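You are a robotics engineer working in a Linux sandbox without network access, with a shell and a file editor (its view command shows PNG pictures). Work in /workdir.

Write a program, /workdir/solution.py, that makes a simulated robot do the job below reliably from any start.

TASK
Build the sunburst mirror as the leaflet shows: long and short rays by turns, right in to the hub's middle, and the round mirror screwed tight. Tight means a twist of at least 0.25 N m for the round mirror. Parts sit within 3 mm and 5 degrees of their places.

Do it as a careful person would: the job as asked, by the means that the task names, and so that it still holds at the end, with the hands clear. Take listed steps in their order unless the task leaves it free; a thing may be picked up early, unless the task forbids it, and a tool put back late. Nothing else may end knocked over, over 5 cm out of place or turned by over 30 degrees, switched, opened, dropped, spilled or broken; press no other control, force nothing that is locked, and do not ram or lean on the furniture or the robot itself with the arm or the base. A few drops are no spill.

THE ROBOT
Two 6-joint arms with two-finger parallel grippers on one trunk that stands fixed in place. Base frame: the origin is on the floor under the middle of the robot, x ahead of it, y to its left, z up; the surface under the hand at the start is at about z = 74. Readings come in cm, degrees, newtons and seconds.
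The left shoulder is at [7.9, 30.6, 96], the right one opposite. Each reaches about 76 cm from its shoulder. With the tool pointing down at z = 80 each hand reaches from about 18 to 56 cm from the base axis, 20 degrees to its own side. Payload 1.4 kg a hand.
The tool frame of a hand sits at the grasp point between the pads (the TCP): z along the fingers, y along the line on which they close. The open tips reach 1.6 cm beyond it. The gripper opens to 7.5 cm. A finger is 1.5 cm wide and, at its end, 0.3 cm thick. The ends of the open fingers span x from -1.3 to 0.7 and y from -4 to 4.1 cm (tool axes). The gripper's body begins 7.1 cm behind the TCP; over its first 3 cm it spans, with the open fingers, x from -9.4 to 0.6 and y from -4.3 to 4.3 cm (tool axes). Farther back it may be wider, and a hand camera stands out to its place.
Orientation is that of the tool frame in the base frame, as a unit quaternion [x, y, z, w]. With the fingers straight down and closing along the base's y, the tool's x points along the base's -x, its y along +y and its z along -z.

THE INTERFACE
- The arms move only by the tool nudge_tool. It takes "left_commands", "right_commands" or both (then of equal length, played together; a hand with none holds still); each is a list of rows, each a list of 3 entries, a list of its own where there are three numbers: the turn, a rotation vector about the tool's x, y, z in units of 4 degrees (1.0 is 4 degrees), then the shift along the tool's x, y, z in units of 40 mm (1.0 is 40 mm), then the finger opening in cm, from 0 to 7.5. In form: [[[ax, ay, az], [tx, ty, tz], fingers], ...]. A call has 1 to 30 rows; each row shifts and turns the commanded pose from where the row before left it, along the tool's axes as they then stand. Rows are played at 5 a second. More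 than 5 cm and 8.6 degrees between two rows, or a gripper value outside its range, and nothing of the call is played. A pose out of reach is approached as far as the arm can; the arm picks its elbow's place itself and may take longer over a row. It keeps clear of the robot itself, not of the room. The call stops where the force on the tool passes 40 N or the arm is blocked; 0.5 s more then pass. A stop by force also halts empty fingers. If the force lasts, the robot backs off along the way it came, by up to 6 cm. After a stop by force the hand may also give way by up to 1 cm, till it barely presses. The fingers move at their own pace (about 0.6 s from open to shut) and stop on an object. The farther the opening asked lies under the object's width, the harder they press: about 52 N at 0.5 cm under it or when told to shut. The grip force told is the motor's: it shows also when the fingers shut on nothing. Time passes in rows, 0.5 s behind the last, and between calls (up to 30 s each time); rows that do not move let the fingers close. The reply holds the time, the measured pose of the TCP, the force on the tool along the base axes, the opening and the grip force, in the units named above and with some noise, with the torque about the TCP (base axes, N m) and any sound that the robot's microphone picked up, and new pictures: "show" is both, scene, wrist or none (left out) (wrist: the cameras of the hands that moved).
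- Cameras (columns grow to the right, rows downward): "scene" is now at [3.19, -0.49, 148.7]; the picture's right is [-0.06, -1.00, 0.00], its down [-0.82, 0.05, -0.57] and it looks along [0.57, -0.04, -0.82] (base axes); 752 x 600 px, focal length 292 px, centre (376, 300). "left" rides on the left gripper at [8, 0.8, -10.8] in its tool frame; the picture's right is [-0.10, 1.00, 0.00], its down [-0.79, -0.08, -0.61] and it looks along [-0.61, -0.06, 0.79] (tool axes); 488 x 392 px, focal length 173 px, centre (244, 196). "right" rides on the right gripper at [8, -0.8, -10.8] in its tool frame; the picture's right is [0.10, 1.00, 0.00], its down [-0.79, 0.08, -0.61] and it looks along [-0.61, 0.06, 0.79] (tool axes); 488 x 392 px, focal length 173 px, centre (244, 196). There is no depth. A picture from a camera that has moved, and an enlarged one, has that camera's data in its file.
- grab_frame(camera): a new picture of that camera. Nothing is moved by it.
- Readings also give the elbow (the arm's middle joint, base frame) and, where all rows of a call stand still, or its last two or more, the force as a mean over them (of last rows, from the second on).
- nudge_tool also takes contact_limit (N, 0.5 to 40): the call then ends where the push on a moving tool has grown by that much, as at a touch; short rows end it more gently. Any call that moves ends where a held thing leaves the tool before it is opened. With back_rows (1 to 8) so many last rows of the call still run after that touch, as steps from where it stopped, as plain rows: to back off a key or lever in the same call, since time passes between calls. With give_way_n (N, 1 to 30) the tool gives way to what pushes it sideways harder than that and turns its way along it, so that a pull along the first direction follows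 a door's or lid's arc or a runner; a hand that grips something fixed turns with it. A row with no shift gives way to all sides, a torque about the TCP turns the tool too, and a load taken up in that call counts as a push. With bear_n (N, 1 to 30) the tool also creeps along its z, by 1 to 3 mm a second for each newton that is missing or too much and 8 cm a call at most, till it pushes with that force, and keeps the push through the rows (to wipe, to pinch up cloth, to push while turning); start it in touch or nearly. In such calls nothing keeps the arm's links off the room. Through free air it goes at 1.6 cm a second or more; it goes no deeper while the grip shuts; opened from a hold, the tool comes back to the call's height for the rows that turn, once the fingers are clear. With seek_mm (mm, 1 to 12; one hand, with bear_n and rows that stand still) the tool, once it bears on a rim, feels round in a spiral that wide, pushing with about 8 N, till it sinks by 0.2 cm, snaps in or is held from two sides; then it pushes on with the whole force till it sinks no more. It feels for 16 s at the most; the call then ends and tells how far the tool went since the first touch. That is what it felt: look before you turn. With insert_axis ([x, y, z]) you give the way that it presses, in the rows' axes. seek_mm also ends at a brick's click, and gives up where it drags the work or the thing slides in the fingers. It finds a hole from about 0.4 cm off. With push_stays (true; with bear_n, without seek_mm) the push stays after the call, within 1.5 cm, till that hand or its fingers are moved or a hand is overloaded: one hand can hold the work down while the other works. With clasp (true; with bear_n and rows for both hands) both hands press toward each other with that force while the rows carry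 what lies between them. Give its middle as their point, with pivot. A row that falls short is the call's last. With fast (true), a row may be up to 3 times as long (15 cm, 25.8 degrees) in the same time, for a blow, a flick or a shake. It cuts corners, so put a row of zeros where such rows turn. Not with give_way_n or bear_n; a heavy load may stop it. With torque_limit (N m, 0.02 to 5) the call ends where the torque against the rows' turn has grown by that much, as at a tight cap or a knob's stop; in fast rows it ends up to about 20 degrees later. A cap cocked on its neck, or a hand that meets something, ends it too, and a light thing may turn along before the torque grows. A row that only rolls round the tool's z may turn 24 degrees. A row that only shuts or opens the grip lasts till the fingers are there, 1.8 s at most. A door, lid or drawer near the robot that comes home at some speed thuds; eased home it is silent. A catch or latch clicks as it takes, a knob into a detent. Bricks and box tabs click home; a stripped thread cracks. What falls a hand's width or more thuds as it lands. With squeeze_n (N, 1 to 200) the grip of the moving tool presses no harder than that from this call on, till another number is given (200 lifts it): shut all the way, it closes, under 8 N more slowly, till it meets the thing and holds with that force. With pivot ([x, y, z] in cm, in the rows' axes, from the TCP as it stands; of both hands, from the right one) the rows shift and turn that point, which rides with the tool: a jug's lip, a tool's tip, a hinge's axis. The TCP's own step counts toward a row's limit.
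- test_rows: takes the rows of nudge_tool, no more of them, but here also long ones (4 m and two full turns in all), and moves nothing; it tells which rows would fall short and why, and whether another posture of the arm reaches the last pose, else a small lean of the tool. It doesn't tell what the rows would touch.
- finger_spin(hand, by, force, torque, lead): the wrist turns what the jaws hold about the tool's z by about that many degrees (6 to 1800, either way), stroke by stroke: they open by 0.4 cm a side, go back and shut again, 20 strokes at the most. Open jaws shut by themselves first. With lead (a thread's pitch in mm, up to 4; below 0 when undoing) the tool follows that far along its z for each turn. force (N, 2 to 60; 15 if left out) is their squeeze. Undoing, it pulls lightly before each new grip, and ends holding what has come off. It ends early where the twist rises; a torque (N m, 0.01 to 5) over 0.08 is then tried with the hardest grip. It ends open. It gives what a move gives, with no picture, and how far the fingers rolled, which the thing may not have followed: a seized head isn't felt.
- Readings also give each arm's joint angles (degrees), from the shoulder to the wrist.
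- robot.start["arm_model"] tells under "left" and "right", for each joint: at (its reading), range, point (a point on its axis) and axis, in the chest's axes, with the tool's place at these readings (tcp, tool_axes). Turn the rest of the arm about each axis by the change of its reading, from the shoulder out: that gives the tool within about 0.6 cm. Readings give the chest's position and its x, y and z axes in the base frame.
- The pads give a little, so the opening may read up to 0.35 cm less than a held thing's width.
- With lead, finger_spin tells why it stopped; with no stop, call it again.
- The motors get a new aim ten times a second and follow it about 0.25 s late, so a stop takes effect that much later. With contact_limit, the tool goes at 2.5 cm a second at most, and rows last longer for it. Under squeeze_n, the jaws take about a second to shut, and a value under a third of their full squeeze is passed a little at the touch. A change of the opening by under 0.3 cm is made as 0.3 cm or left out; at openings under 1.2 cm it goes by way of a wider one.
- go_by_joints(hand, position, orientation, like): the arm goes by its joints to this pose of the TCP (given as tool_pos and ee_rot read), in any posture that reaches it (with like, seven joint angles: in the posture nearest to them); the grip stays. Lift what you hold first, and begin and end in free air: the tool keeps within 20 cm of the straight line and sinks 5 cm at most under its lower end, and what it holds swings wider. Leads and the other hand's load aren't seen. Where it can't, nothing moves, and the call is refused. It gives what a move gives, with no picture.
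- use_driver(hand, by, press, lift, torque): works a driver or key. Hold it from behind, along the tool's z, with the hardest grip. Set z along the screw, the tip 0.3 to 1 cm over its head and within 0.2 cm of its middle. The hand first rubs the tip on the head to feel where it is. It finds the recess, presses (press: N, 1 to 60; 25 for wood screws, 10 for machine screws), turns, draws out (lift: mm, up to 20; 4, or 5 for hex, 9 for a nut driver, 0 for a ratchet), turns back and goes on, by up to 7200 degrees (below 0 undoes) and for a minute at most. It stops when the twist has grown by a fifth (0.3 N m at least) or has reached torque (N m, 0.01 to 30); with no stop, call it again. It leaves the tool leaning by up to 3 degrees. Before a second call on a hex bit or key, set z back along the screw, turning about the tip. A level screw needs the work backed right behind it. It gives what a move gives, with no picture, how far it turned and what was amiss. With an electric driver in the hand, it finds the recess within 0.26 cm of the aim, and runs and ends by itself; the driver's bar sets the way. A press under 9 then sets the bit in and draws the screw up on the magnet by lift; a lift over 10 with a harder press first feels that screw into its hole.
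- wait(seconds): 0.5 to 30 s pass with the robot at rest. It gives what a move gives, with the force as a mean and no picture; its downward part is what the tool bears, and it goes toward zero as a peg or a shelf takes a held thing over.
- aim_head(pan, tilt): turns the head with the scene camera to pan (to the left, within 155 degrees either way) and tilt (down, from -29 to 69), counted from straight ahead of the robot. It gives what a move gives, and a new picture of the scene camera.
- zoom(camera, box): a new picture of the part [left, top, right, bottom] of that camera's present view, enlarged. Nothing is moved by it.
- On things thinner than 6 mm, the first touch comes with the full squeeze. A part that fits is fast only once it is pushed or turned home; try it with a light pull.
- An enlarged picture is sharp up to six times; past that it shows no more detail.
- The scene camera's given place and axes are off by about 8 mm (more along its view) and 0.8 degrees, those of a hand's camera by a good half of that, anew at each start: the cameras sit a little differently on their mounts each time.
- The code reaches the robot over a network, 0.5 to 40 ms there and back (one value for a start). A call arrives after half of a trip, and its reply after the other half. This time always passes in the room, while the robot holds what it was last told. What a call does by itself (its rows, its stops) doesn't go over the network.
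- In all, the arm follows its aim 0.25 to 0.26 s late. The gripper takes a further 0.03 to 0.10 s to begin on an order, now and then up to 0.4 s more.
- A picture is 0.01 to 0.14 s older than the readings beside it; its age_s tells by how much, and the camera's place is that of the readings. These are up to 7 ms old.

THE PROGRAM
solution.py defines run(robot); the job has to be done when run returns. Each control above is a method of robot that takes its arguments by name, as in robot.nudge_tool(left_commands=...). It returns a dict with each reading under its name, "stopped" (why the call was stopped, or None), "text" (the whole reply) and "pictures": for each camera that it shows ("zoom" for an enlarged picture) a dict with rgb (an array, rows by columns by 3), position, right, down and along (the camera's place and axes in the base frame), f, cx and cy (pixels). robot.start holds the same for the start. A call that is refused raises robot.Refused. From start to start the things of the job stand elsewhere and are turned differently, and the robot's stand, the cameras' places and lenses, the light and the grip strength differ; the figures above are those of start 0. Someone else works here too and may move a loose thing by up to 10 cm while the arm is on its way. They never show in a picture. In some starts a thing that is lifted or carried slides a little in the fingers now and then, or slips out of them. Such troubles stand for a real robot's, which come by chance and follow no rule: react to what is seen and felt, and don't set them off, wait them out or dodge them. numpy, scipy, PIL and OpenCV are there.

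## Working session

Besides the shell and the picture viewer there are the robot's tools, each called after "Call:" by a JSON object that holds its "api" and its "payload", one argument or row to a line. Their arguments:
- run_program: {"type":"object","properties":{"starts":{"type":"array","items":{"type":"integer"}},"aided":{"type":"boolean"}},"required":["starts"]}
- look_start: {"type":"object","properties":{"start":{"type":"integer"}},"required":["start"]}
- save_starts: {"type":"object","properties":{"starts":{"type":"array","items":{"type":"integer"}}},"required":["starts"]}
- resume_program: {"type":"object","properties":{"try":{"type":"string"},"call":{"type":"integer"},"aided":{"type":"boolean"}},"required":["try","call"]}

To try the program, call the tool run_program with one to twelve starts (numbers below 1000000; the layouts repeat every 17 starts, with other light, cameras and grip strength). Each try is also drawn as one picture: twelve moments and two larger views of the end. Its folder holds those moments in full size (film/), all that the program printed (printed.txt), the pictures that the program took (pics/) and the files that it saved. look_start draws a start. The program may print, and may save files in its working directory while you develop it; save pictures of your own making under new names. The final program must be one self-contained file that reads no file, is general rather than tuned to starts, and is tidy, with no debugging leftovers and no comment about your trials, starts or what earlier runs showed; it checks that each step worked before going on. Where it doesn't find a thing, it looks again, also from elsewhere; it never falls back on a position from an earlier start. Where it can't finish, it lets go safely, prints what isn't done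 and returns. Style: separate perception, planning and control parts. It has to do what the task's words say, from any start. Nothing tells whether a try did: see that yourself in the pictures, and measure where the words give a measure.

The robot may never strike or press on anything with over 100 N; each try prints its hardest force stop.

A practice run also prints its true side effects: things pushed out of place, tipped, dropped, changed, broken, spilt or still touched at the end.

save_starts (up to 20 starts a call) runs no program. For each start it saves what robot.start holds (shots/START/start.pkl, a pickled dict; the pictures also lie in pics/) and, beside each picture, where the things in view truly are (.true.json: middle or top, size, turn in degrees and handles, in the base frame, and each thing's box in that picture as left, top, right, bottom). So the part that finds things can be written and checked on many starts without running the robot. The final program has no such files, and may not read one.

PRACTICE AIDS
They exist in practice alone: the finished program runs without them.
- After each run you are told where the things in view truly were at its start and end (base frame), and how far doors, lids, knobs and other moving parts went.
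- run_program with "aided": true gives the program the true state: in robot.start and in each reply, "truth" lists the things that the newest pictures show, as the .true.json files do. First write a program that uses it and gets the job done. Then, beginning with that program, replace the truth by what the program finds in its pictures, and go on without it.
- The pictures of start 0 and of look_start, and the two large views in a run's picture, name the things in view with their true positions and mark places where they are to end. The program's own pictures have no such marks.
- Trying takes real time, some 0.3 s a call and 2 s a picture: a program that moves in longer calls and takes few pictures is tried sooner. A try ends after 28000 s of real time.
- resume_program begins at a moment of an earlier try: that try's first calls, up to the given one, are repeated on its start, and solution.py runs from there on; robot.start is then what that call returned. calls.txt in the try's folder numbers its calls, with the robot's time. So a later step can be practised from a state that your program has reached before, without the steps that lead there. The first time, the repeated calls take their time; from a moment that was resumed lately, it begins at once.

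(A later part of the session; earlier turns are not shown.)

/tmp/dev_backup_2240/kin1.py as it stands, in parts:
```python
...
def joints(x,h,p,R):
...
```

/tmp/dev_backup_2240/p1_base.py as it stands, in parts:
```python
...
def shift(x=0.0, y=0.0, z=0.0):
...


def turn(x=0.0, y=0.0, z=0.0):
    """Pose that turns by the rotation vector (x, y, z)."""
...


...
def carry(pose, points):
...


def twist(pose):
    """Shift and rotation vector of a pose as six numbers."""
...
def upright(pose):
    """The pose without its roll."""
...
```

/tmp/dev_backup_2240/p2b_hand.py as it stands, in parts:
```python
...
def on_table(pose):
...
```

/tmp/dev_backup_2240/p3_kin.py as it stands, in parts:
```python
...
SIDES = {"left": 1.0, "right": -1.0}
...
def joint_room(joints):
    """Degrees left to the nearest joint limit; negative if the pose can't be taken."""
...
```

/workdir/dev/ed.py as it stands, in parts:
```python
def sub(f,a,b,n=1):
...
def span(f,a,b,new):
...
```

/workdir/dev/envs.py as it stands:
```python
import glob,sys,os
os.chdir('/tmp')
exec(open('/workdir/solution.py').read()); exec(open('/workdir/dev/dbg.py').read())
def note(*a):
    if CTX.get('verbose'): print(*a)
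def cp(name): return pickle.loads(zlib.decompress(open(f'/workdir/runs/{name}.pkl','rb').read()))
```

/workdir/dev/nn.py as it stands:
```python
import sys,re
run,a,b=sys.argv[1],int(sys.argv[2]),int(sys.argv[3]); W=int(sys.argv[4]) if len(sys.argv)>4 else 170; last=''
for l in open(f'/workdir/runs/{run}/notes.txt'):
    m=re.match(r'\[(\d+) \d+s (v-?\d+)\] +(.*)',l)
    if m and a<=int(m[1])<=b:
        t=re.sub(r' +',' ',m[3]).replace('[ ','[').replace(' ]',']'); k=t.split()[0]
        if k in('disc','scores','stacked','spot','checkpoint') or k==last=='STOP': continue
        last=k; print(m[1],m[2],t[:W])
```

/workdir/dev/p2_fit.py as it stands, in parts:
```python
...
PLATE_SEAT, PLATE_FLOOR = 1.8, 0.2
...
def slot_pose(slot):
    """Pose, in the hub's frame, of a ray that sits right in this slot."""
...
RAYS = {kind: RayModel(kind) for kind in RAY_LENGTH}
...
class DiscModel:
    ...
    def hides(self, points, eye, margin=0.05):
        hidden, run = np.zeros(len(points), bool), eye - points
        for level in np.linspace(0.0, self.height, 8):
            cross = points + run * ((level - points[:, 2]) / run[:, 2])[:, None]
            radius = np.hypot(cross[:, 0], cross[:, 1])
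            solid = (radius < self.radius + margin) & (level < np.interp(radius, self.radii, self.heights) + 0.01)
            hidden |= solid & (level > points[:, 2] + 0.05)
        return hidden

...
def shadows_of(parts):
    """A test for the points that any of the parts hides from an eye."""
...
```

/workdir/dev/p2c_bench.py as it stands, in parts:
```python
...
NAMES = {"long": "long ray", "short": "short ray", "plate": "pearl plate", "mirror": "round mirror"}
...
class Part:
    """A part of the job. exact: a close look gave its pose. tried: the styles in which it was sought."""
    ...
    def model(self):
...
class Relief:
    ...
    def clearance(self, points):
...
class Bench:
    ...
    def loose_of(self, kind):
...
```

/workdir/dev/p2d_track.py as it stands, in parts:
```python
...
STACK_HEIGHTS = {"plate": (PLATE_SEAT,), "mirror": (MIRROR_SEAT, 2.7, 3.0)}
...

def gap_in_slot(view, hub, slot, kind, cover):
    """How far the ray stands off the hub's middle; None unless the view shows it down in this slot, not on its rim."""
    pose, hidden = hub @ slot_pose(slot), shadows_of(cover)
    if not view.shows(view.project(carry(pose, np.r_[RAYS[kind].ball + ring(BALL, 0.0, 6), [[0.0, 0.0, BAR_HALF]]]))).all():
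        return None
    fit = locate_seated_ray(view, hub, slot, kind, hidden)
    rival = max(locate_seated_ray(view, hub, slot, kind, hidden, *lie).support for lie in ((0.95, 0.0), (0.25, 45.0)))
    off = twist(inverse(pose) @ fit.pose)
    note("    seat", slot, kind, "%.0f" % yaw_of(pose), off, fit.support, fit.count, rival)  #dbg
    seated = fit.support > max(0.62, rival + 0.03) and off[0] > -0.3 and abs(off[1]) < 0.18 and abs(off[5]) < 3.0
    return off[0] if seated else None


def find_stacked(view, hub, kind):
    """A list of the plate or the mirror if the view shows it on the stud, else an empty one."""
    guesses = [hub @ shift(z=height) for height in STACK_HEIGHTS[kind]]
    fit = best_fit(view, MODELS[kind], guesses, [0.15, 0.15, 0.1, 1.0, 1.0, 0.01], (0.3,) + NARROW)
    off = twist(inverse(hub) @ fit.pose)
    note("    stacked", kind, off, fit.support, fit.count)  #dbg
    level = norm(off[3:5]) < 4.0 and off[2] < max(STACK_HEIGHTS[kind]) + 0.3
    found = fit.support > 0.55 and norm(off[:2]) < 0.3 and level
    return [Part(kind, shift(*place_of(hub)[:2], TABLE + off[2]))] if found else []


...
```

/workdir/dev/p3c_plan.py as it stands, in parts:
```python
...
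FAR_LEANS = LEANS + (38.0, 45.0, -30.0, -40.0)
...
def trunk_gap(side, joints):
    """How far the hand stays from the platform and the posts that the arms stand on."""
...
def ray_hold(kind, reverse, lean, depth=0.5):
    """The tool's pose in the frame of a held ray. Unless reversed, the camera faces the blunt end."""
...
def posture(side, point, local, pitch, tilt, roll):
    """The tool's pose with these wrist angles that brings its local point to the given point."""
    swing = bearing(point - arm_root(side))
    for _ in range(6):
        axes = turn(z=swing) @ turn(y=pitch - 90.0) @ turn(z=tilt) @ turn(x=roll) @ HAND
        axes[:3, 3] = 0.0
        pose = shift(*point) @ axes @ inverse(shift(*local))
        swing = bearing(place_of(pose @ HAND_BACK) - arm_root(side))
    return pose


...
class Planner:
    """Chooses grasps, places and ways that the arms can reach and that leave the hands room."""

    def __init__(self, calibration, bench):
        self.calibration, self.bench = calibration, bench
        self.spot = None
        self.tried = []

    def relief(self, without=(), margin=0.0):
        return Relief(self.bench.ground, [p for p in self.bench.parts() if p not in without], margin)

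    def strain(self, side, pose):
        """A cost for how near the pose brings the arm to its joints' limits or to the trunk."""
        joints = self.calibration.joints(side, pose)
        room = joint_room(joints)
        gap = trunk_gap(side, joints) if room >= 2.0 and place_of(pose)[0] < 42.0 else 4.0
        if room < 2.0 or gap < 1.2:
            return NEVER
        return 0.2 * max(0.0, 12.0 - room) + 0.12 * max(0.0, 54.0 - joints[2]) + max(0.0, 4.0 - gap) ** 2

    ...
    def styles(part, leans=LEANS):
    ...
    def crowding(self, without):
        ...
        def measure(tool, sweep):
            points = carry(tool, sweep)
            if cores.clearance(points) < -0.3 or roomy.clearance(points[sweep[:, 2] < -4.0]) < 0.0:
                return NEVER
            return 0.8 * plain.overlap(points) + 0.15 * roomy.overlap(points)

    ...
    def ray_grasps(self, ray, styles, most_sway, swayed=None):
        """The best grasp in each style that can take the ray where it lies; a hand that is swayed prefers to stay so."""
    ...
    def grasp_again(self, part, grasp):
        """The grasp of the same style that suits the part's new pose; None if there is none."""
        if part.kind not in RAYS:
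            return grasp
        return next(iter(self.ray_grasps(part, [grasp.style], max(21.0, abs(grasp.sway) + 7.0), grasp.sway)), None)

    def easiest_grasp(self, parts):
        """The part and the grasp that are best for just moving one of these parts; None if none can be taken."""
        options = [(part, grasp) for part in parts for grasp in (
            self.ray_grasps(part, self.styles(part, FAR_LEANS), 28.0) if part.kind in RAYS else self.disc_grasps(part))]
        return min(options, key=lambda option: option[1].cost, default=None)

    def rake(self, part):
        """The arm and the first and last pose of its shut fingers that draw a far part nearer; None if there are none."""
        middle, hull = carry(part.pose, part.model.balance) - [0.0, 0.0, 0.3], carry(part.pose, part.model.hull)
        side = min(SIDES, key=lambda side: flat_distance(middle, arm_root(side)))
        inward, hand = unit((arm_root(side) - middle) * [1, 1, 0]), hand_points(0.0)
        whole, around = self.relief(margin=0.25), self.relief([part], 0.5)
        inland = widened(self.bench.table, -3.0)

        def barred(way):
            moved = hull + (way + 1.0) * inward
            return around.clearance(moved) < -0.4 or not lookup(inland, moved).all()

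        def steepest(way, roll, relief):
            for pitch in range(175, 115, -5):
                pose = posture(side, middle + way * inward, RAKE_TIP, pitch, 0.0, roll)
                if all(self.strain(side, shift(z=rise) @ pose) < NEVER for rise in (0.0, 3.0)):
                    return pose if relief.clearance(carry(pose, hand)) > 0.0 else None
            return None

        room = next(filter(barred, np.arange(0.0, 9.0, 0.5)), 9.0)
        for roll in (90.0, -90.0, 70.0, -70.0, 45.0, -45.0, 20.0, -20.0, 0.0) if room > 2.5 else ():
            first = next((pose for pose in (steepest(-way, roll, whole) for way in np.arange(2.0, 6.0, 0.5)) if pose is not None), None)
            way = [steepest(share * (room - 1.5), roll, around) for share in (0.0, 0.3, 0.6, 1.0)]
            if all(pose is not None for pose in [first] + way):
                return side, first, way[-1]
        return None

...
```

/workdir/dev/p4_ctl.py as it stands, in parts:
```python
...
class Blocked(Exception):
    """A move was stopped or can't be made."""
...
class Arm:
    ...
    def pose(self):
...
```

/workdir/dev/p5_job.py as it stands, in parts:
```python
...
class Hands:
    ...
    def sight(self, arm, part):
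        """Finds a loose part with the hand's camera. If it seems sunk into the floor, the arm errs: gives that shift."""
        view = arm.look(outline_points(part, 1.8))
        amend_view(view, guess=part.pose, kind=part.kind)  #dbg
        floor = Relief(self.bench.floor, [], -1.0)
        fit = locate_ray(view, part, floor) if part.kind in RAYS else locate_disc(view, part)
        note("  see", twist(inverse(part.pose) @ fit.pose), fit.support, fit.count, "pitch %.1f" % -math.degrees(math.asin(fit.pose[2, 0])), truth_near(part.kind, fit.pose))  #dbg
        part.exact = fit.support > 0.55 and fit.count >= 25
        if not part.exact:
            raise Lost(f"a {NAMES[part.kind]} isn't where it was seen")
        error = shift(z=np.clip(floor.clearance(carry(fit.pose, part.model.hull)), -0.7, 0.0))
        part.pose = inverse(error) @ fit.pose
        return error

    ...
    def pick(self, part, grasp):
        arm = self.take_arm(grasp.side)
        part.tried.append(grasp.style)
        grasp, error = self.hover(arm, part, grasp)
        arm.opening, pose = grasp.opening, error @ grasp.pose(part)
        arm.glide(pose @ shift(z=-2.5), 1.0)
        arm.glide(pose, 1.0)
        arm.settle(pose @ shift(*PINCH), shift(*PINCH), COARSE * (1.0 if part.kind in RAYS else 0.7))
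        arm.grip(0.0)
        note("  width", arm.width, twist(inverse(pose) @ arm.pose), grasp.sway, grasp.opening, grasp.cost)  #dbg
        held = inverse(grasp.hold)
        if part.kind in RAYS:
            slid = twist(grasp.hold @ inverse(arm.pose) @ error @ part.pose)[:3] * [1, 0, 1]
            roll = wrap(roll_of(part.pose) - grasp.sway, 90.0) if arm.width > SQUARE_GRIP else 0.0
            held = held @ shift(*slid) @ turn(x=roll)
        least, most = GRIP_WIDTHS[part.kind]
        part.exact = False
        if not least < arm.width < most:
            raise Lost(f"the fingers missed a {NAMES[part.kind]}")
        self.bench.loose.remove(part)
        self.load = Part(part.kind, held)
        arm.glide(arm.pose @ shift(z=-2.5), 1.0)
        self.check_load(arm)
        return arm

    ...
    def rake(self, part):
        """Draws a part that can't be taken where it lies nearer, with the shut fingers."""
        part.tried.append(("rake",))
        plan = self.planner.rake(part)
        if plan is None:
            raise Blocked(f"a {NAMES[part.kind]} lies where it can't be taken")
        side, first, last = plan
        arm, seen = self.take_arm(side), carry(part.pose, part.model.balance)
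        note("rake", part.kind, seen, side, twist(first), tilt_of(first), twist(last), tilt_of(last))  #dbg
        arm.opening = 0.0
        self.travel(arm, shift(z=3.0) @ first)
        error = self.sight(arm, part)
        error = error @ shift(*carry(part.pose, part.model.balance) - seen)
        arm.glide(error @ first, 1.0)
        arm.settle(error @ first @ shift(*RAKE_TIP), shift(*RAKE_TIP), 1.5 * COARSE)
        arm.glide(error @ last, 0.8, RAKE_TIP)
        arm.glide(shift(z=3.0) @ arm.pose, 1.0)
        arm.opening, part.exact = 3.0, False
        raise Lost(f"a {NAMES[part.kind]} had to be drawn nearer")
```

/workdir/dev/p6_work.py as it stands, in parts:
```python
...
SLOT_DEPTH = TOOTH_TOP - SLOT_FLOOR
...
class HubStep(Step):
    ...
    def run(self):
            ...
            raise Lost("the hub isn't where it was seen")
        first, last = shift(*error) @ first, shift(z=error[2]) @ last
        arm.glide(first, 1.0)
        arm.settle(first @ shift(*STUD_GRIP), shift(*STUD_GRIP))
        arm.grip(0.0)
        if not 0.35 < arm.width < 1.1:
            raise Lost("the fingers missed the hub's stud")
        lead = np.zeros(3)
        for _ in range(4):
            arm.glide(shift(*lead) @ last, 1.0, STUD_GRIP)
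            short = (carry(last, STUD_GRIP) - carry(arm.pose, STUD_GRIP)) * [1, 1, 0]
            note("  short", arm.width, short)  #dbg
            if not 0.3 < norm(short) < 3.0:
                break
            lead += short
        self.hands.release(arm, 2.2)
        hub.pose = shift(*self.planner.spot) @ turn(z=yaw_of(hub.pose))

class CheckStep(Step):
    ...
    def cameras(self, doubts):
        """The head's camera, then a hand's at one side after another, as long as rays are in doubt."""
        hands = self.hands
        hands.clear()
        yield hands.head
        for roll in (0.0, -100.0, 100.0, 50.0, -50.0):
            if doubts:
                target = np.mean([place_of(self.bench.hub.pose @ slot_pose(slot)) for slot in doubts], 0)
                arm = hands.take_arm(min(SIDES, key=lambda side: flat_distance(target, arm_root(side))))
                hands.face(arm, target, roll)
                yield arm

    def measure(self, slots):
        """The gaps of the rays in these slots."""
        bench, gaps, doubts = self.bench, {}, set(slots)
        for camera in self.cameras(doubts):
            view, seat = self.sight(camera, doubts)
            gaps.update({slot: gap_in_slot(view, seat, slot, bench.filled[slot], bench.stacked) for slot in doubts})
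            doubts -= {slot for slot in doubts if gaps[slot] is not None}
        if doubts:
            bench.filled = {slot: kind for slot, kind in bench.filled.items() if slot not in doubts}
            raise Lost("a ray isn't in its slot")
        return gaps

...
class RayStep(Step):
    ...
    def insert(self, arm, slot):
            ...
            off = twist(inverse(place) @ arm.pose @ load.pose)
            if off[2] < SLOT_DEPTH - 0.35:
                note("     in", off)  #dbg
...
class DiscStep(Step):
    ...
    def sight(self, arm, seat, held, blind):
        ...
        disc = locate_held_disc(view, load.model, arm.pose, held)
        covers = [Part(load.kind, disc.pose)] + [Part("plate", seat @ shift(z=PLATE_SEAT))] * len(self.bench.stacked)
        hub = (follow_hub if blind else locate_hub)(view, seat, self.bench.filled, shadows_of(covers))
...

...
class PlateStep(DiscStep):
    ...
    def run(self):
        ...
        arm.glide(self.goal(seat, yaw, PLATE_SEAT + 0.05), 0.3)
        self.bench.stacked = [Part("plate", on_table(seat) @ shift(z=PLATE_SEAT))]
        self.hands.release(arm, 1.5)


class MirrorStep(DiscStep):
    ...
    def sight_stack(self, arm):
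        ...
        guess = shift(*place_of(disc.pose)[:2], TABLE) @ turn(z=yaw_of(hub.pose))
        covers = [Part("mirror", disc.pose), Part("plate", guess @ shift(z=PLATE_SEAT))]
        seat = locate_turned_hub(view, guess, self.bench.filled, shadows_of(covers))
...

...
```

View /tmp/a.png

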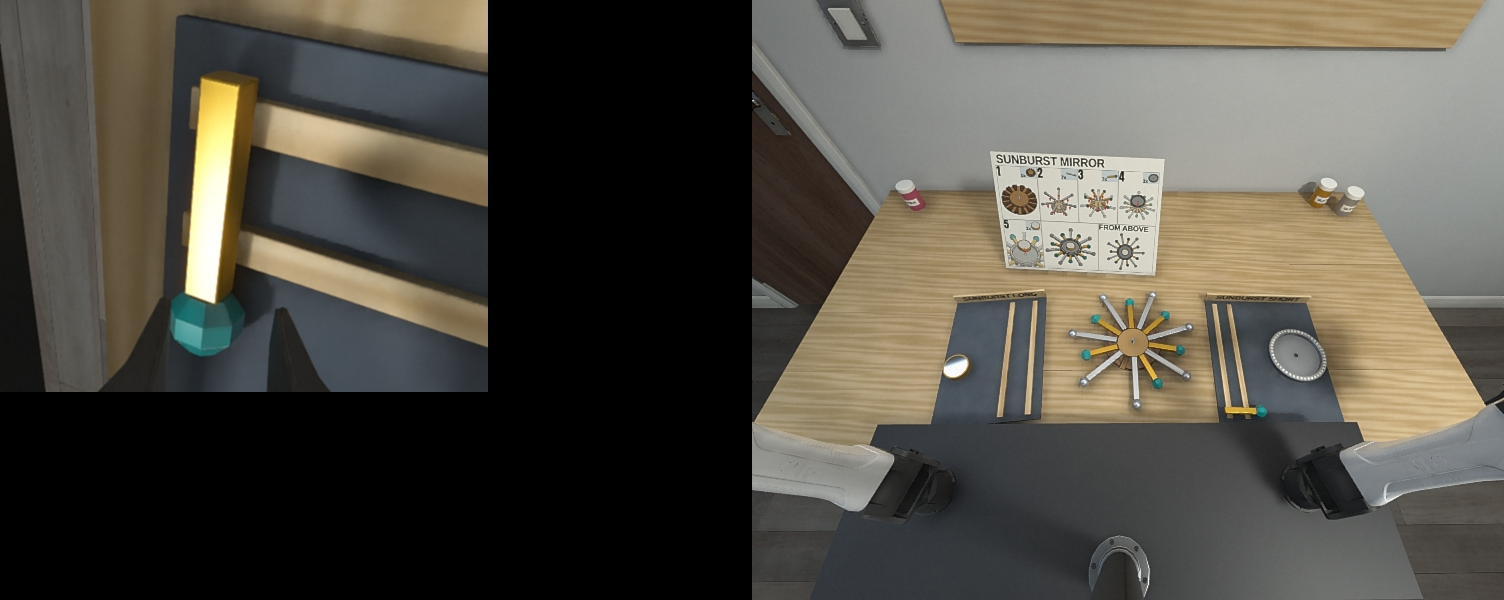

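```bash
cd /workdir/dev && cat > t61.py <<'E'
exec(open('/workdir/dev/envs.py').read())
J=cp('040_start2/cp_503'); P=J.planner; b=J.bench
ray=b.loose_of('short')[0]; print(twist(ray.pose), ray.tried)
base=ray.pose.copy(); ray.tried=[]
for dx in (1,0,-1,-2):
    ray.pose=shift(dx)@base
    G=P.ray_grasps(ray,P.styles(ray,FAR_LEANS),49.0)
    print('dx',dx,len(G))
    for g in sorted(G,key=lambda g:g.cost)[:4]:
        T=g.pose(ray); q=P.calibration.joints(g.side,T); print('   ',g.style,g.sway,g.opening,'%.1f'%g.cost,'gap %.1f room %.0f'%(trunk_gap(g.side,q),joint_room(q)),q)
ray.pose=base
for side in SIDES:
  for rev in (0,1):
   for lean in (-20,0,21):
    r=[]
    for sway in (0,14,21,28,35,42):
      s=sway*(1 if rev else 1)*-1
      T=upright(base)@turn(x=s)@ray_hold('short',rev,lean,0.2); q=P.calibration.joints(side,T); r.append('%.1f/%.0f'%(trunk_gap(side,q),joint_room(q)))
    print(side,rev,lean,r)
E
python t61.py; grep -h STOP ../runs/03[0-7]*/notes.txt | cut -c1-330 | head -12
```

```text
[ 19.51 -22.28  75.56  -0.28  -1.65 -90.96] [('right', False, 0.0), ('rake',)]
dx 1 7
    ('right', False, 8.0) -21.0 2.1 17.9 gap 1.4 room 17 [  3.02  17.08 142.59  39.75  -6.89  93.32]
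    ('right', False, 0.0) -21.0 2.1 17.9 gap 1.3 room 17 [ -4.15  17.5  143.49  37.69  -1.51  86.6 ]
    ('right', False, 15.0) -21.0 2.1 18.6 gap 1.3 room 14 [  9.23  18.02 141.21  42.14 -11.42  99.31]
    ('right', True, 8.0) -21.0 2.1 19.0 gap 1.4 room 18 [ 14.09  17.49 141.77  37.02  12.81 -76.08]
dx 0 0
dx -1 4
    ('right', True, 15.0) -49.0 2.1 55.3 gap 1.4 room 23 [  5.77  43.01 121.62  60.44  20.18 -85.27]
    ('right', True, 21.0) -49.0 2.1 55.8 gap 1.4 room 22 [  1.51  42.95 122.14  60.56  23.01 -88.14]
    ('right', True, 26.0) -49.0 2.1 56.9 gap 1.4 room 22 [ -2.05  43.22 122.46  60.81  25.33 -90.65]
    ('right', True, 31.0) -49.0 2.1 57.4 gap 1.3 room 20 [ -5.63  43.77 122.69  61.21  27.61 -93.25]
dx -2 0
left 0 -20 ['-3.8/-19', '-3.8/-19', '-3.8/-19', '-3.8/-19', '-3.8/-22', '-3.8/-26']
left 0 0 ['-3.8/-19', '-3.8/-19', '-3.8/-19', '-3.8/-19', '-3.6/-19', '-3.4/-19']
left 0 21 ['-2.2/-9', '-2.2/-19', '-1.7/-19', '-1.7/-19', '-1.8/-19', '-1.9/-19']
left 1 -20 ['-3.4/-52', '-2.2/-52', '-1.5/-51', '-0.8/-50', '-0.1/-49', '0.6/-48']
left 1 0 ['-3.5/-52', '-2.2/-47', '-1.8/-44', '-1.9/-41', '-1.9/-37', '-1.9/-33']
left 1 21 ['-3.8/-54', '-3.7/-46', '-3.3/-41', '-2.8/-36', '-2.3/-31', '-2.2/-30']
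right 0 -20 ['-2.6/-2', '-1.5/9', '-0.8/15', '-0.2/20', '0.4/26', '1.1/31']
right 0 0 ['-2.6/-6', '-0.7/7', '0.2/14', '0.8/20', '1.3/26', '1.7/25']
right 0 21 ['-2.7/-2', '-0.8/5', '0.1/8', '0.7/10', '1.1/12', '1.6/14']
right 1 -20 ['-2.7/11', '-1.4/20', '-0.8/25', '-0.1/30', '0.6/31', '1.3/25']
right 1 0 ['-2.6/-1', '-0.7/11', '0.3/17', '0.8/24', '1.3/30', '1.7/28']
right 1 21 ['-2.5/-6', '-0.7/7', '0.3/14', '0.9/21', '1.3/26', '1.8/25']
[1036 1452s v275] STOP left stopped in row 16 (left hand): the held thing left the tool; the commanded pose is now the measured one [0.3, -0.2, -0.1]
[1075 1506s v287] STOP left stopped in row 2 (left hand): the force on the tool passed its limit at 41 N (the readings are from after the stop); the commanded pose is now the measured one [-1.7, -1.0, 10.1]
[787 1282s v228] STOP right None [0.1, 0.1, 2.8] [ 54.96  34.81 107.4   25.22  -5.01  29.33] [-0.09  0.19 -0.01 -0.01 -0.01 -0.06] ["right hand out of reach, approached as far as the arm can: row 1 (row 1: the arm would meet the robot's body; short by 0.4 cm and 1.0 degrees)"]
[788 1282s v228] STOP right None [0.2, -0.8, 2.5] [ 54.94  34.83 107.39  25.22  -5.01  29.38] [ 0.03  0.17  0.01  0.   -0.18 -0.05] ["right hand out of reach, approached as far as the arm can: row 1 (row 1: the arm would meet the robot's body; short by 2.2 cm and 3.0 degrees)"]
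[789 1283s v228] STOP right None [-0.8, -1.2, 4.5] [ 54.94  34.84 107.39  25.21  -5.01  29.39] [-0.    0.17  0.    0.01 -0.13 -0.09] ["right hand out of reach, approached as far as the arm can: row 1 (row 1: the arm would meet the robot's body; short by 2.3 cm and 4.0 degrees)"]
[790 1284s v228] STOP right None [0.7, -1.8, 4.1] [ 54.94  34.84 107.39  25.21  -5.01  29.39] [ 0.    0.18  0.    0.   -0.14 -0.09] ["right hand out of reach, approached as far as the arm can: row 1 (row 1: the arm would meet the robot's body; short by 2.5 cm and 4.0 degrees)"]
[791 1284s v228] STOP right None [-0.5, 0.8, 4.5] [ 54.93  34.84 107.38  25.19  -4.98  29.39] [ 0.01  0.18  0.01  0.02 -0.17 -0.09] ["right hand out of reach, approached as far as the arm can: row 1 (row 1: the arm would meet the robot's body; short by 2.6 cm and 4.0 degrees)"]
[745 1141s v213] STOP right None [0.3, -1.6, 3.7] [56.23 42.9  92.59 35.71 -5.02 44.79] [-0.06  0.11  0.    0.06  0.12 -0.03] ["right hand out of reach, approached as far as the arm can: row 1 (row 1: the arm would meet the robot's body; short by 0.5 cm and 1.0 degrees)"]
[747 1143s v213] STOP right None [0.4, -1.8, 4.9] [56.3  42.96 92.48 35.88 -5.18 45.1 ] [-0.02 -0.01  0.02  0.13  0.08 -0.26] ["right hand out of reach, approached as far as the arm can: row 2 (row 2: the arm would meet the robot's body; short by 0.4 cm and 1.0 degrees)"]
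[750 1146s v214] STOP right None [-1.4, -2.2, 5.4] [56.42 43.09 92.29 36.1  -5.31 45.09] [-0.01  0.17 -0.    0.58  0.51  0.06] ["right hand out of reach, approached as far as the arm can: row 1 (row 1: the arm would meet the robot's body; short by 2.2 cm and 5.0 degrees)"]
[751 1147s v214] STOP right None [-0.9, -2.5, 5.1] [56.42 43.09 92.29 36.1  -5.31 45.09] [0.   0.18 0.   0.58 0.49 0.07] ["right hand out of reach, approached as far as the arm can: row 1 (row 1: the arm would meet the robot's body; short by 2.6 cm and 6.0 degrees)"]
[752 1148s v214] STOP right None [-1.5, -3.1, 5.1] [56.42 43.09 92.27 36.16 -5.31 45.1 ] [-0.01  0.17  0.03  0.52  0.48  0.06] ["right hand out of reach, approached as far as the arm can: row 1 (row 1: the arm would meet the robot's body; short by 2.9 cm and 6.0 degrees)"]
```

```bash
cd /workdir/dev && python nn.py 038_start10 268 320 170 | grep -v ' seat ' | cut -c1-170; python nn.py 038_start10 510 545 200 | grep -v 'TRUE' | cut -c1-170 | head -40; grep -c STOP ../runs/0{38,39,40}*/notes.txt
```

```text
271 v79 check [0.35 0.13 -0.05 -0.19 -0.4 -0.01] 0.79 532
271 v79 TRUE hub [35.6, 7.0, 75.6] -176.00 gaps -175:-0.37/75.6/10 30:-0.04 -21:-0.02 133:0.29 -125:0.09 81:0.01 -74:0.00
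276 v84 hub [37.24 7.15 73.83 -0.25 -0.86 4.16] 0.84 738
276 v84 SURVEY 7 [] {'long': 0, 'short': 7, 'plate': 1, 'mirror': 1} amiss []
276 v84 TRUE hub [35.6, 7.0, 75.6] -176.00 gaps -175:-0.37/75.6/10 30:-0.04 -21:-0.02 133:0.29 -125:0.09 81:0.01 -74:0.00
276 v84 SLOT 12 short -47.26
277 v84 short [45.04 -12.3 76.] ('right', False, 0.0) 0.00 0.00 3.60 0.00
278 v85 see [-0.03 -0.08 -0.09 1.78 0.84 0.44] 0.89 71 pitch 0.8 true tilt 0 dz -0.16
282 v85 width 1.10 [0.12 -0.07 -0.03 0.1 -0.14 -0.1] 0.00 3.60 5.00
285 v86 held [0.21 0.12 -0.72 0.28 1.91 0.05] 0.96 40 hub [-0.11 -0.03 -0.06 -0.16 -0.02 0.26] 0.82 247
285 v86 off [0.64 0.06 1.76 -0.04 1.99 -0.02] [0.59 -0.37 0.74]
288 v87 held [0.01 0. -0.01 0.02 0.27 0.03] 0.96 40 hub [0.1 -0.02 0.04 -0.07 -0.05 -0.21] 0.84 237
288 v87 off [0.41 0.1 1.06 0.08 -0.25 0.28] [0.4 -0.04 0.74]
290 v88 held [0. 0. 0.01 -0.1 -0.03 -0.04] 1.00 42 hub [-0.06 -0.03 -0.06 -0.05 0.08 0.09] 0.88 226
290 v88 in [0.36 -0.29 0.22 -1.17 -0.41 0.23]
290 v88 off [0.36 -0.29 0.52 -1.17 -0.41 0.23] [0.37 -0.19 0.74]
292 v89 held [0.01 -0. -0.03 0.01 0.12 0.04] 0.96 40 hub [0.09 0.03 0.05 0.11 -0.07 -0.14] 0.87 229
292 v89 off [0.51 0.04 0.88 -0.29 -0.1 0.08] [0.5 -0.02 0.74]
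294 v90 held [-0. 0.01 0.02 -0.14 0.3 -0.09] 0.98 42 hub [-0.07 -0.02 -0.07 -0.13 0.08 0.09] 0.88 224
294 v90 off [0.47 -0.12 0.5 -0.91 0.17 -0.08] [0.49 -0.01 0.74]
298 v91 held [0. 0. 0.01 -0.14 0.2 -0.09] 0.96 40 hub [-0.04 0.03 -0.01 -0.04 -0.01 0.04] 0.88 219
298 v91 off [0.42 -0.12 0.5 -0.89 0.36 -0.1] [0.43 -0.01 0.74]
302 v92 held [0. -0. 0.02 -0.15 0.3 -0.07] 0.98 42 hub [-0.07 0.07 0.03 -0.04 -0.02 0.08] 0.89 226
302 v92 off [0.35 -0.11 0.49 -0.9 0.77 -0.11] [0.37 -0. 0.74]
305 v93 held [-0. 0. 0.04 -0.16 0.16 -0.1] 0.98 41 hub [0.01 0.01 -0.02 0.05 0.04 0.] 0.89 224
305 v93 off [0.32 -0.11 0.51 -0.95 0.71 -0.15] [0.33 -0. 0.74]
309 v94 held [0. -0. 0.03 -0.16 0.25 -0.07] 0.93 38 hub [-0.03 -0. 0.01 0.04 0.01 0.01] 0.87 219
309 v94 off [0.25 -0.1 0.49 -0.98 1.03 -0.13] [0.26 0.01 0.74]
312 v95 held [-0. 0. 0.04 -0.2 0.42 -0.04] 0.98 42 hub [0.03 -0.02 0.01 -0.09 0. -0.04] 0.88 222
312 v95 off [0.21 -0.1 0.5 -1. 1.43 -0.09] [0.22 0.01 0.74]
315 v96 held [0.01 -0.01 0. -0.06 0.44 0.06] 0.98 42 hub [0.01 0.04 0.03 0.15 -0.05 0.04] 0.82 224
315 v96 off [0.61 0.1 0.95 -0.12 0.18 0.2] [0.6 0.01 0.74]
317 v97 held [0. -0. 0.03 -0.17 0.3 -0.11] 0.96 40 hub [-0.02 0. -0.05 -0.02 -0.06 0.02] 0.85 214
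317 v97 TROUBLE a ray won't go into its slot 
318 v97 lay short [28.81 -57.9 74.56 1.27 -4.76 29.98] 7.08
510 v140 held [0.01 0. -0.03 0.03 0.18 0.05] 0.84 31 hub [-0.04 -0.05 -0.05 -0.05 0.1 0.02] 0.89 390
510 v140 in [0.31 0.07 0.09 0.2 1.28 0.07]
511 v140 end [0.06 0.01 0.04 -0.09 -0.42 0.36]
517 v141 check [-0.1 0.19 -0.21 0.03 -0.68 -0.02] 0.82 1002
517 v141 seat 4 short 107 [-0.02 0.02 -0.01 -0.08 0.02 0.35] 0.79 67 0.66
522 v146 hub [37.15 7.13 73.79 -0.01 -1.01 4.42] 0.85 1128
522 v146 SURVEY 14 [] {'long': 0, 'short': 0, 'plate': 1, 'mirror': 1} amiss []
523 v147 check [0.04 0.01 -0.1 0.02 -0.78 0.03] 0.85 1125
523 v147 seat 0 short 4 [0.04 0. -0. 1.31 0.11 -0.25] 0.91 57 0.69
523 v147 seat 1 long 30 [0.03 0.01 -0.01 -0.04 0.24 0.06] 0.79 65 0.64
523 v147 seat 2 short 56 [-0.02 -0.02 -0. 0.09 0.04 0.3] 0.94 81 0.65
523 v147 seat 3 long 82 [0.01 0.02 -0.01 0.17 0.2 -0.51] 0.98 117 0.77
523 v147 seat 4 short 107 [-0.03 -0. -0.01 -0.33 -0.02 0.86] 0.91 75 0.69
523 v147 seat 5 long 133 [0.19 -0.01 -0. 0.2 0.02 0.43] 0.98 115 0.84
523 v147 seat 6 short 159 [0. 0.02 0. -0.32 0.02 -0.47] 0.91 77 0.76
523 v147 seat 7 long -176 [1.64 -0.08 -0. -2.38 0.02 0.66] 0.85 65 0.89
523 v147 seat 8 short -150 [0.01 0.01 0. 0.44 0.01 -0.3] 0.82 48 0.70
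523 v147 seat 9 long -124 [0.05 0.05 -0.01 -0.16 -0. -1.25] 0.98 117 0.96
523 v147 seat 10 short -98 [0.55 0.02 -0. 0.48 0. -0.31] 0.93 79 0.82
523 v147 seat 11 long -73 [-0.01 0.04 0. -0.1 -0.02 -1.36] 0.99 113 0.85
523 v147 seat 12 short -47 [0.1 0.01 -0. 0.3 0.1 -1.06] 0.92 78 0.71
523 v147 seat 13 long -21 [0.06 -0.01 -0.01 -0.28 0.46 0.51] 0.98 118 0.79
526 v148 check [-0.04 -0.06 0.02 0.1 -0.32 0.01] 0.86 668
526 v148 seat 9 long -124 [0.07 0.04 -0.01 -0.1 0.07 -1.25] 0.96 111 0.82
528 v149 check [0.09 0.04 0.02 -0.05 -0.44 0.29] 0.86 716
528 v149 seat 7 long -175 [0.6 -0.16 0.01 0.44 0.03 1.29] 0.60 77 0.68
531 v150 check [-0.12 -0.08 -0.06 -0.07 -0.26 -0.47] 0.82 420
533 v151 check [0.22 0.22 -0.05 -0.04 -0.21 0.35] 0.81 531
533 v151 seat 7 long -175 [0.15 0.16 0.01 -1.6 0.01 -0.94] 0.70 82 0.69
535 v152 check [-0.13 -0.08 -0. -0.2 -0.4 -0.04] 0.87 736
535 v152 TROUBLE a ray isn't in its slot 
541 v157 hub [37.21 7.14 73.65 0.08 -0.94 4.46] 0.82 1060
541 v157 SURVEY 13 [] {'long': 1, 'short': 0, 'plate': 1, 'mirror': 1} amiss []
543 v157 long [21.53 5.81 74.54] ('right', False, -10.0) 0.00 0.00 3.60 0.43
544 v158 see [-0.1 0.03 0.21 -0.56 -1.36 -1.23] 0.91 84 pitch -8.0 true tilt 10 dz -0.02
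../runs/038_start10/notes.txt:0
../runs/038_start12/notes.txt:0
../runs/038_start8/notes.txt:0
../runs/038_start9/notes.txt:0
../runs/039_start11/notes.txt:0
../runs/039_start13/notes.txt:0
../runs/039_start15/notes.txt:0
../runs/039_start16/notes.txt:0
../runs/040_start0/notes.txt:0
../runs/040_start1/notes.txt:0
../runs/040_start2/notes.txt:0
../runs/040_start3/notes.txt:0
../runs/040_start5/notes.txt:0
../runs/040_start7/notes.txt:0
```

```bash
cd /workdir/dev && cat p5b_look.py
```

```text
# ---------------------------------------------------------------------------
# Control: looking over the table
# ---------------------------------------------------------------------------

TILES = [np.array([[x, middle + y, MAP_LEVEL] for x in (16.0, 78.0) for y in (-21.0, 21.0)]) for middle in (42.0, 0.0, -42.0)]
CALIBRATION_VIEWS = ((165.0, 0.0, 0.0, 25.0), (175.0, 0.0, -100.0, 19.0), (180.0, 15.0, -55.0, 22.0), (180.0, 0.0, 0.0, 17.0),
                     (180.0, -15.0, 55.0, 22.0), (175.0, 0.0, 100.0, 19.0), (160.0, -12.0, 75.0, 20.0), (160.0, 12.0, -75.0, 20.0))


class Lookout:
    """Brings the bench and the calibration up to date."""

    def __init__(self, hands):
        self.hands, self.head, self.bench, self.calibration = hands, hands.head, hands.bench, hands.calibration
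        self.calibrated_at = {}

    def find_hub(self, survey, plates):
        """A close view of the hub and the hub's pose in it; it may lie under the plate."""
        bench = self.bench
        last = bench.hub.pose if bench.hub else shift(z=TABLE)
        facing = turn(z=yaw_of(last))
        if plates and bench.filled and flat_distance(place_of(plates[0].pose), place_of(last)) < 14.0:
            view = self.head.look(carry(last, ring(SUN_RADIUS + 1.5, 1.0, 12)))
            fits = [locate_turned_hub(view, shift(*place_of(pose)[:2], TABLE) @ facing, bench.filled, shadows_of(plates))
                    for pose in (plates[0].pose, last)]
            fit = max(fits, key=lambda fit: fit.support)
            note("  hub under plate", twist(fit.pose), fit.support, fit.count)  #dbg
            if fit.support > 0.6:
                return view, fit.pose
        for place in survey.hub_places():
            view, guess = self.head.look(place + ring(SUN_RADIUS + 1.5, 1.0, 12)), shift(*place) @ facing
            fit = find_hub(view, guess, 1.5, bench.filled) or find_hub(view, guess, 1.5, {}, 0.45)
            if fit is not None:
                note("  hub", twist(fit.pose), fit.support, fit.count)  #dbg
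                return view, fit.pose
        raise Lost("the hub isn't seen")

    def survey(self):
        """Finds the hub, the loose parts and the ground; gives the filled slots that don't look so."""
        bench = self.bench
        survey = Survey([self.head.look()] + [self.head.look(tile) for tile in TILES])
        plates = survey.find_discs("plate", [], Relief(survey.floor, bench.built()[:1 + len(bench.filled)]).heights)
        view, hub = self.find_hub(survey, plates)
        hub = min((hub @ turn(z=steps * SLOT_STEP) for steps in sorted(range(-7, 7), key=abs)),
                  key=lambda pose: len(survey.amiss(pose, bench.filled)))
        plate = find_stacked(view, hub, "plate")
        mirror = find_stacked(view, hub, "mirror") if plate else []
        bench.hub = Part("hub", shift(*view.on_level(view.project(place_of(hub)), TABLE)) @ turn(z=yaw_of(hub)))
        earlier, complete = bench.loose, mirror or len(bench.filled) == SLOTS
        bench.stacked = plate + mirror if complete else []
        for _ in range(2):
            bench.loose = [] if complete else list(plate)
            survey.find_loose(bench)
            survey.map_floor(bench.parts())
        bench.table, bench.floor, bench.ground = survey.table, survey.floor, survey.ground(bench.parts())
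        if not mirror:
            self.search(survey)
        for part in bench.loose:
            part.recall(earlier)
        note("SURVEY", len(bench.filled), [p.kind for p in bench.stacked], {k: len(bench.loose_of(k)) for k in COUNTS}, "amiss", survey.amiss(hub, bench.filled)); audit(bench)  #dbg
        return survey.amiss(hub, bench.filled)

    def search(self, survey):
        """Looks with the hands' cameras if no part of the kind that comes next has been seen."""
        bench, hands = self.bench, self.hands
        for side, (x, y) in itertools.product(SIDES, ((40.0, 12.0), (58.0, 30.0), (35.0, 50.0))):
            kind = bench.next_kind()
            if kind is None or bench.loose_of(kind):
                return
            arm = hands.take_arm(side)
            hands.face(arm, np.array([x, y * SIDES[side], TABLE]), 0.0, (30.0, 36.0))
            Survey([arm.look()], survey).find_loose(bench)

    def uncalibrated(self):
        """The arms that haven't looked at the hub near where it lies now."""
        place = place_of(self.bench.hub.pose)
        return [side for side in SIDES if side not in self.calibrated_at or flat_distance(self.calibrated_at[side], place) > 5.0]

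    def sight_hub(self, guess):
        view = self.head.look(carry(guess, ring(HUB_RADIUS + 3.0, 1.0, 12)))
        return view, find_hub(view, guess, 2.0, self.bench.filled)

    def calibrate(self, side):
        """Finds the errors of an arm and its camera by looking at the hub from several postures."""
        hands, calibration, bench = self.hands, self.calibration, self.bench
        first_view, first = self.sight_hub(bench.hub.pose)
        if first is None:
            raise Lost("the hub isn't seen")
        arm, known = hands.take_arm(side), len(calibration.sightings)
        calibration.begin_spell(on_table(first.pose))
        calibration.add("scene", None, first_view, first)
        calibration.solve()
        self.circle_hub(arm)
        hands.park(arm)
        last_view, last = self.sight_hub(calibration.hub())
        if last is None or norm(twist(inverse(first.pose) @ first_view.pose @ inverse(last_view.pose) @ last.pose)[:2]) > 0.4:
            calibration.drop_spell()
            calibration.solve()
            raise Lost("the hub was moved")
        if len(calibration.sightings) < known + 4:
            raise Lost("the hub isn't seen from the hand")
        note("offsets", side, calibration.offsets(side), calibration.values[calibration.BASES[side]], calibration.values[calibration.MOUNTS[side]], calibration.values[calibration.MOUNTS["scene"]], "hub", twist(calibration.hub()), "rms", calibration.misfits(calibration.values).std())  #dbg
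        bench.hub.pose = calibration.hub()
        self.calibrated_at[side] = place_of(bench.hub.pose)

    def circle_hub(self, arm):
        hands, calibration, views, radius = self.hands, self.calibration, [], 4.0
        size = View(hands.link.lenses[arm.side], np.eye(4)).size
        arm.opening = 7.5
        for steepest, tilt, roll, distance in CALIBRATION_VIEWS:
            pose = hands.planner.viewpoint(arm.side, place_of(calibration.hub()), hands.body(arm), roll, distance, tilt, steepest)
            if pose is None:
                continue
            hands.travel(arm, pose)
            views.append(arm.look(box=(np.tile(size, 2) * [0.25, 0.025, 0.75, 0.525]).tolist()))
            fit = find_hub(views[-1], calibration.hub(), radius, self.bench.filled)
            note("  cal", arm.side, tilt_of(pose), fit and (twist(inverse(calibration.hub()) @ fit.pose), round(fit.support, 2), fit.count))  #dbg
            if fit is not None:
                calibration.add(arm.side, arm.joints, views[-1], fit)
                calibration.solve()
                radius = 2.0
        tips = find_fingertips(views, views[0].pose @ inverse(calibration.mount(arm.side)), arm.width) if len(views) > 3 else None
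        note("  tips", tips is not None)  #dbg
        if tips is not None:
            calibration.tips[arm.side] = tips, arm.width
            calibration.solve()
```

```bash
cd /workdir/dev && grep -h "seat 7 long" ../runs/038_start10/notes.txt | cut -c1-150 | head -4; python nn.py 038_start10 60 110 170 | cut -c1-170 | grep -v TRUE | head -30
```

```text
[271 441s v79]     seat 7 long -176 [ 1.69 -0.08 -0.01 -0.22  0.04  1.13] 0.86 74 0.57
[523 819s v147]     seat 7 long -176 [ 1.64 -0.08 -0.   -2.38  0.02  0.66] 0.85 65 0.89
[528 834s v149]     seat 7 long -175 [ 0.6  -0.16  0.01  0.44  0.03  1.29] 0.60 77 0.68
[533 846s v151]     seat 7 long -175 [ 0.15  0.16  0.01 -1.6   0.01 -0.94] 0.70 82 0.69
60 v30 width 1.10 [0.1 -0.04 -0. -0.28 0.17 0.41] 0.00 3.60 7.09
61 v30 lay short [37.06 -50.03 74.56 2.55 -4.42 59.96] 15.13
72 v35 hub [36.16 9.63 74.02 -0.12 -0.27 2.74] 0.93 258
72 v35 SURVEY 0 [] {'long': 7, 'short': 7, 'plate': 1, 'mirror': 1} amiss []
74 v36 drag left 0.00 [-0.12 -0.13 0.04] 0.93 218
79 v36 short 0.64 [0.2 -0.35 0.]
80 v36 short 0.67 [0.07 -0.08 -0.]
89 v41 hub [37.09 6.93 74.03 -0.07 -0.21 3.46] 0.94 260
89 v41 SURVEY 0 [] {'long': 7, 'short': 7, 'plate': 1, 'mirror': 1} amiss []
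89 v41 SLOT 3 long 80.61
90 v41 long [46.16 31.75 76.] ('left', False, 0.0) 0.00 0.00 3.60 0.00
91 v42 see [-0.03 -0.02 0.09 -0.56 -0.25 0.34] 0.97 103 pitch -0.3 true tilt 0 dz 0.12
96 v42 width 1.10 [-0.11 -0. 0.12 0.19 0.21 -0.22] 0.00 3.60 5.00
99 v43 held [0.11 -0.03 -0. -0.28 0.4 0.07] 1.00 47 hub [-0.14 -0.09 0.04 0.12 -0.07 -0.09] 0.97 136
99 v43 off [0.7 0.27 2.34 0.67 0.67 0.37] [0.8 1.17 0.74]
102 v44 held [-0.01 0.02 0.03 -0.05 0.38 -0.17] 0.96 43 hub [0.08 0.12 -0.01 0.07 -0.11 0.14] 0.95 135
102 v44 off [0.35 -0.11 1.12 0.16 0.07 -0.28] [0.38 0.12 0.74]
104 v45 held [-0.01 0.02 0.02 -0.07 -0.04 -0.26] 1.00 46 hub [0. 0.01 -0. 0.04 -0.02 0.05] 0.95 135
104 v45 off [0.55 -0.19 1.01 0.09 -0.88 -0.06] [0.57 -0.02 0.74]
106 v46 held [-0.02 0.01 0.05 -0.01 0.51 -0.17] 0.97 45 hub [-0.08 0.07 0.01 0.05 0.1 0.48] 0.99 129
106 v46 in [0.56 0.02 0.08 1.24 -0.41 -0.34]
107 v46 end [-0.18 0.01 -0.05 0.23 -0.13 0.24]
```

```bash
cd /workdir/dev && cat > e70.py <<'E'
from ed import *
# plate's shadow from the fitted hub
sub('p2d_track.py','''def gap_in_slot(view, hub, slot, kind, cover):
    """How far the ray stands off the hub's middle; None unless the view shows it down in this slot, not on its rim."""
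    pose, hidden = hub @ slot_pose(slot), shadows_of(cover)
''','''def plate_on(hub):
    return Part("plate", hub @ shift(z=PLATE_SEAT))


def gap_in_slot(view, hub, slot, kind, covered):
    """How far the ray stands off the hub's middle; None unless the view shows it down in this slot, not on its rim."""
    pose, hidden = hub @ slot_pose(slot), shadows_of([plate_on(hub)] if covered else [])
''')
sub('p2d_track.py','TABLE + off[2]))] if found','TABLE + max(off[2], STACK_HEIGHTS[kind][0])))] if found')
sub('p2_fit.py','hidden |= solid & (level > points[:, 2] + 0.05)','hidden |= solid & (level + 2.0 * margin > points[:, 2] + 0.05)')
sub('p6_work.py','[Part("plate", seat @ shift(z=PLATE_SEAT))] * len','[plate_on(seat)] * len')
sub('p6_work.py','[Part("plate", on_table(seat) @ shift(z=PLATE_SEAT))]','[plate_on(on_table(seat))]')
sub('p6_work.py','Part("plate", guess @ shift(z=PLATE_SEAT))]','plate_on(guess)]')
span('p6_work.py','        """The gaps of the rays in these slots."""','        if doubts:\n            bench.filled','''        """The gaps of the rays in these slots. A wide one counts only when a second view agrees."""
        bench, gaps, doubts = self.bench, {}, set(slots)
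        for camera in self.cameras(doubts):
            view, seat = self.sight(camera, doubts)
            for slot in sorted(doubts):
                gap = gap_in_slot(view, seat, slot, bench.filled[slot], bool(bench.stacked))
                if gap is not None:
                    if gap < 0.7 or slot in gaps:
                        doubts.remove(slot)
                    gaps[slot] = min(gap, gaps.get(slot, gap))
''')
sub('p6_work.py','        for _ in range(4):\n            gaps = self.measure','        for _ in range(6):\n            gaps = self.measure')
sub('p6_work.py','if off[2] < SLOT_DEPTH - 0.35:','if off[2] < SLOT_DEPTH - 0.35 + 0.4 * bias:')
# near parts
sub('p3c_plan.py','max(21.0, abs(grasp.sway) + 7.0)','max(21.0, abs(grasp.sway) + 14.0)')
sub('p3c_plan.py','self.styles(part, FAR_LEANS), 28.0)','self.styles(part, FAR_LEANS), 42.0)')
sub('p3c_plan.py','0.0) if room > 2.5 else ():','0.0) if room > 2.5 and far else ():')
sub('p3c_plan.py','        room = next(filter(barred, np.arange(0.0, 9.0, 0.5)), 9.0)\n','        room, far = next(filter(barred, np.arange(0.0, 9.0, 0.5)), 9.0), middle[0] > 30.0\n')
sub('p3c_plan.py','''        self.tried = []

    def relief''','''        self.tried = []
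        self.daring = 0.0

    def relief''')
sub('p3c_plan.py','''    """Chooses grasps, places and ways that the arms can reach and that leave the hands room."""
''','''    """Chooses grasps, places and ways that the arms can reach and that leave the hands room.

    daring: the share, 0 to 1, of the usual margins that is given up for a part that can't be taken otherwise.
    """
''')
sub('p3c_plan.py','if room < 2.0 or gap < 1.2:','if room < 2.0 or gap < 1.2 - 0.9 * self.daring:')
sub('p3c_plan.py','if cores.clearance(points) < -0.3 or','if cores.clearance(points) < -0.3 - 0.5 * self.daring or')
sub('p5_job.py','''        if plan is None:
            raise Blocked(f"a {NAMES[part.kind]} lies where''','''        if plan is None:
            self.planner.daring, part.exact = min(self.planner.daring + 0.5, 1.0), False
            raise Blocked(f"a {NAMES[part.kind]} lies where''')
sub('p5_job.py','''        self.load = Part(part.kind, held)
''','''        self.load, self.planner.daring = Part(part.kind, held), 0.0
''')
sub('p5_job.py','''        error = shift(z=np.clip(floor.clearance(carry(fit.pose, part.model.hull)), -0.7, 0.0))
''','''        hull = carry(fit.pose, part.model.hull)
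        rises = hull[:, 2] - carry(part.pose, part.model.hull)[:, 2]
        alike = part.kind in RAYS and np.ptp(rises) < 0.4 and rises.mean() > -0.6
        error = shift(z=np.clip(min(floor.clearance(hull), rises.mean() * alike), -0.7, 0.0))
''')
sub('p5_job.py','If it seems sunk into the floor, the arm errs','If it seems a little sunk, the arm errs')
E
python e70.py && ./build.sh && sed -n '/def measure(self, slots)/,/return gaps/p' p6_work.py && cat > t61.py <<'E'
exec(open('/workdir/dev/envs.py').read())
import time
J=cp('040_start2/cp_503'); P=J.planner; b=J.bench; P.daring=0
ray=b.loose_of('short')[0]; print(twist(ray.pose), ray.tried)
base=shift(z=0.44)@ray.pose.copy(); ray.tried=[]
for dar in (0,0.5,1):
 P.daring=dar
 for dx in (1,0,-1,-2):
    ray.pose=shift(dx)@base; t=time.time()
    G=P.ray_grasps(ray,P.styles(ray,FAR_LEANS),42.0)
    print(dar,'dx',dx,len(G),'%.1fs'%(time.time()-t),end=' ')
    for g in sorted(G,key=lambda g:g.cost)[:1]:
        T=g.pose(ray); q=P.calibration.joints(g.side,T); print('   ',g.style,g.sway,g.opening,'%.1f'%g.cost,'gap %.1f room %.0f'%(trunk_gap(g.side,q),joint_room(q)),q,end='')
    print()
E
python t61.py
```

```text
    def measure(self, slots):
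        """The gaps of the rays in these slots. A wide one counts only when a second view agrees."""
        bench, gaps, doubts = self.bench, {}, set(slots)
        for camera in self.cameras(doubts):
            view, seat = self.sight(camera, doubts)
            for slot in sorted(doubts):
                gap = gap_in_slot(view, seat, slot, bench.filled[slot], bool(bench.stacked))
                if gap is not None:
                    if gap < 0.7 or slot in gaps:
                        doubts.remove(slot)
                    gaps[slot] = min(gap, gaps.get(slot, gap))
        if doubts:
            bench.filled = {slot: kind for slot, kind in bench.filled.items() if slot not in doubts}
            raise Lost("a ray isn't in its slot")
        return gaps
[ 19.51 -22.28  75.56  -0.28  -1.65 -90.96] [('right', False, 0.0), ('rake',)]
0 dx 1 18 0.2s     ('right', False, 0.0) -21.0 2.6 14.4 gap 1.2 room 16 [ -4.18  16.95 143.67  38.05  -1.52  86.57]
0 dx 0 15 0.2s     ('right', False, 0.0) -35.0 2.6 32.6 gap 1.4 room 26 [ -3.96  29.46 132.91  50.32  -1.85  87.37]
0 dx -1 0 0.2s 
0 dx -2 0 0.2s 
0.5 dx 1 21 0.2s     ('right', False, 0.0) -21.0 2.6 14.4 gap 1.2 room 16 [ -4.18  16.95 143.67  38.05  -1.52  86.57]
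0.5 dx 0 19 0.2s     ('right', False, 0.0) -28.0 2.6 23.2 gap 0.9 room 21 [ -4.12  22.23 139.28  44.16  -1.74  86.92]
0.5 dx -1 11 0.2s     ('right', False, 0.0) -42.0 2.6 47.7 gap 0.9 room 25 [ -4.    35.41 129.2   55.08  -2.02  87.68]
0.5 dx -2 0 0.2s 
1 dx 1 23 0.2s     ('right', False, 0.0) -21.0 2.6 14.4 gap 1.2 room 16 [ -4.18  16.95 143.67  38.05  -1.52  86.57]
1 dx 0 21 0.2s     ('right', False, 8.0) -21.0 3.6 20.8 gap 0.4 room 15 [  3.19  14.45 144.76  40.24  -6.82  93.49]
1 dx -1 18 0.2s     ('right', False, 0.0) -35.0 2.6 38.0 gap 0.4 room 25 [ -4.12  28.19 135.45  49.04  -1.94  87.24]
1 dx -2 0 0.2s 
```

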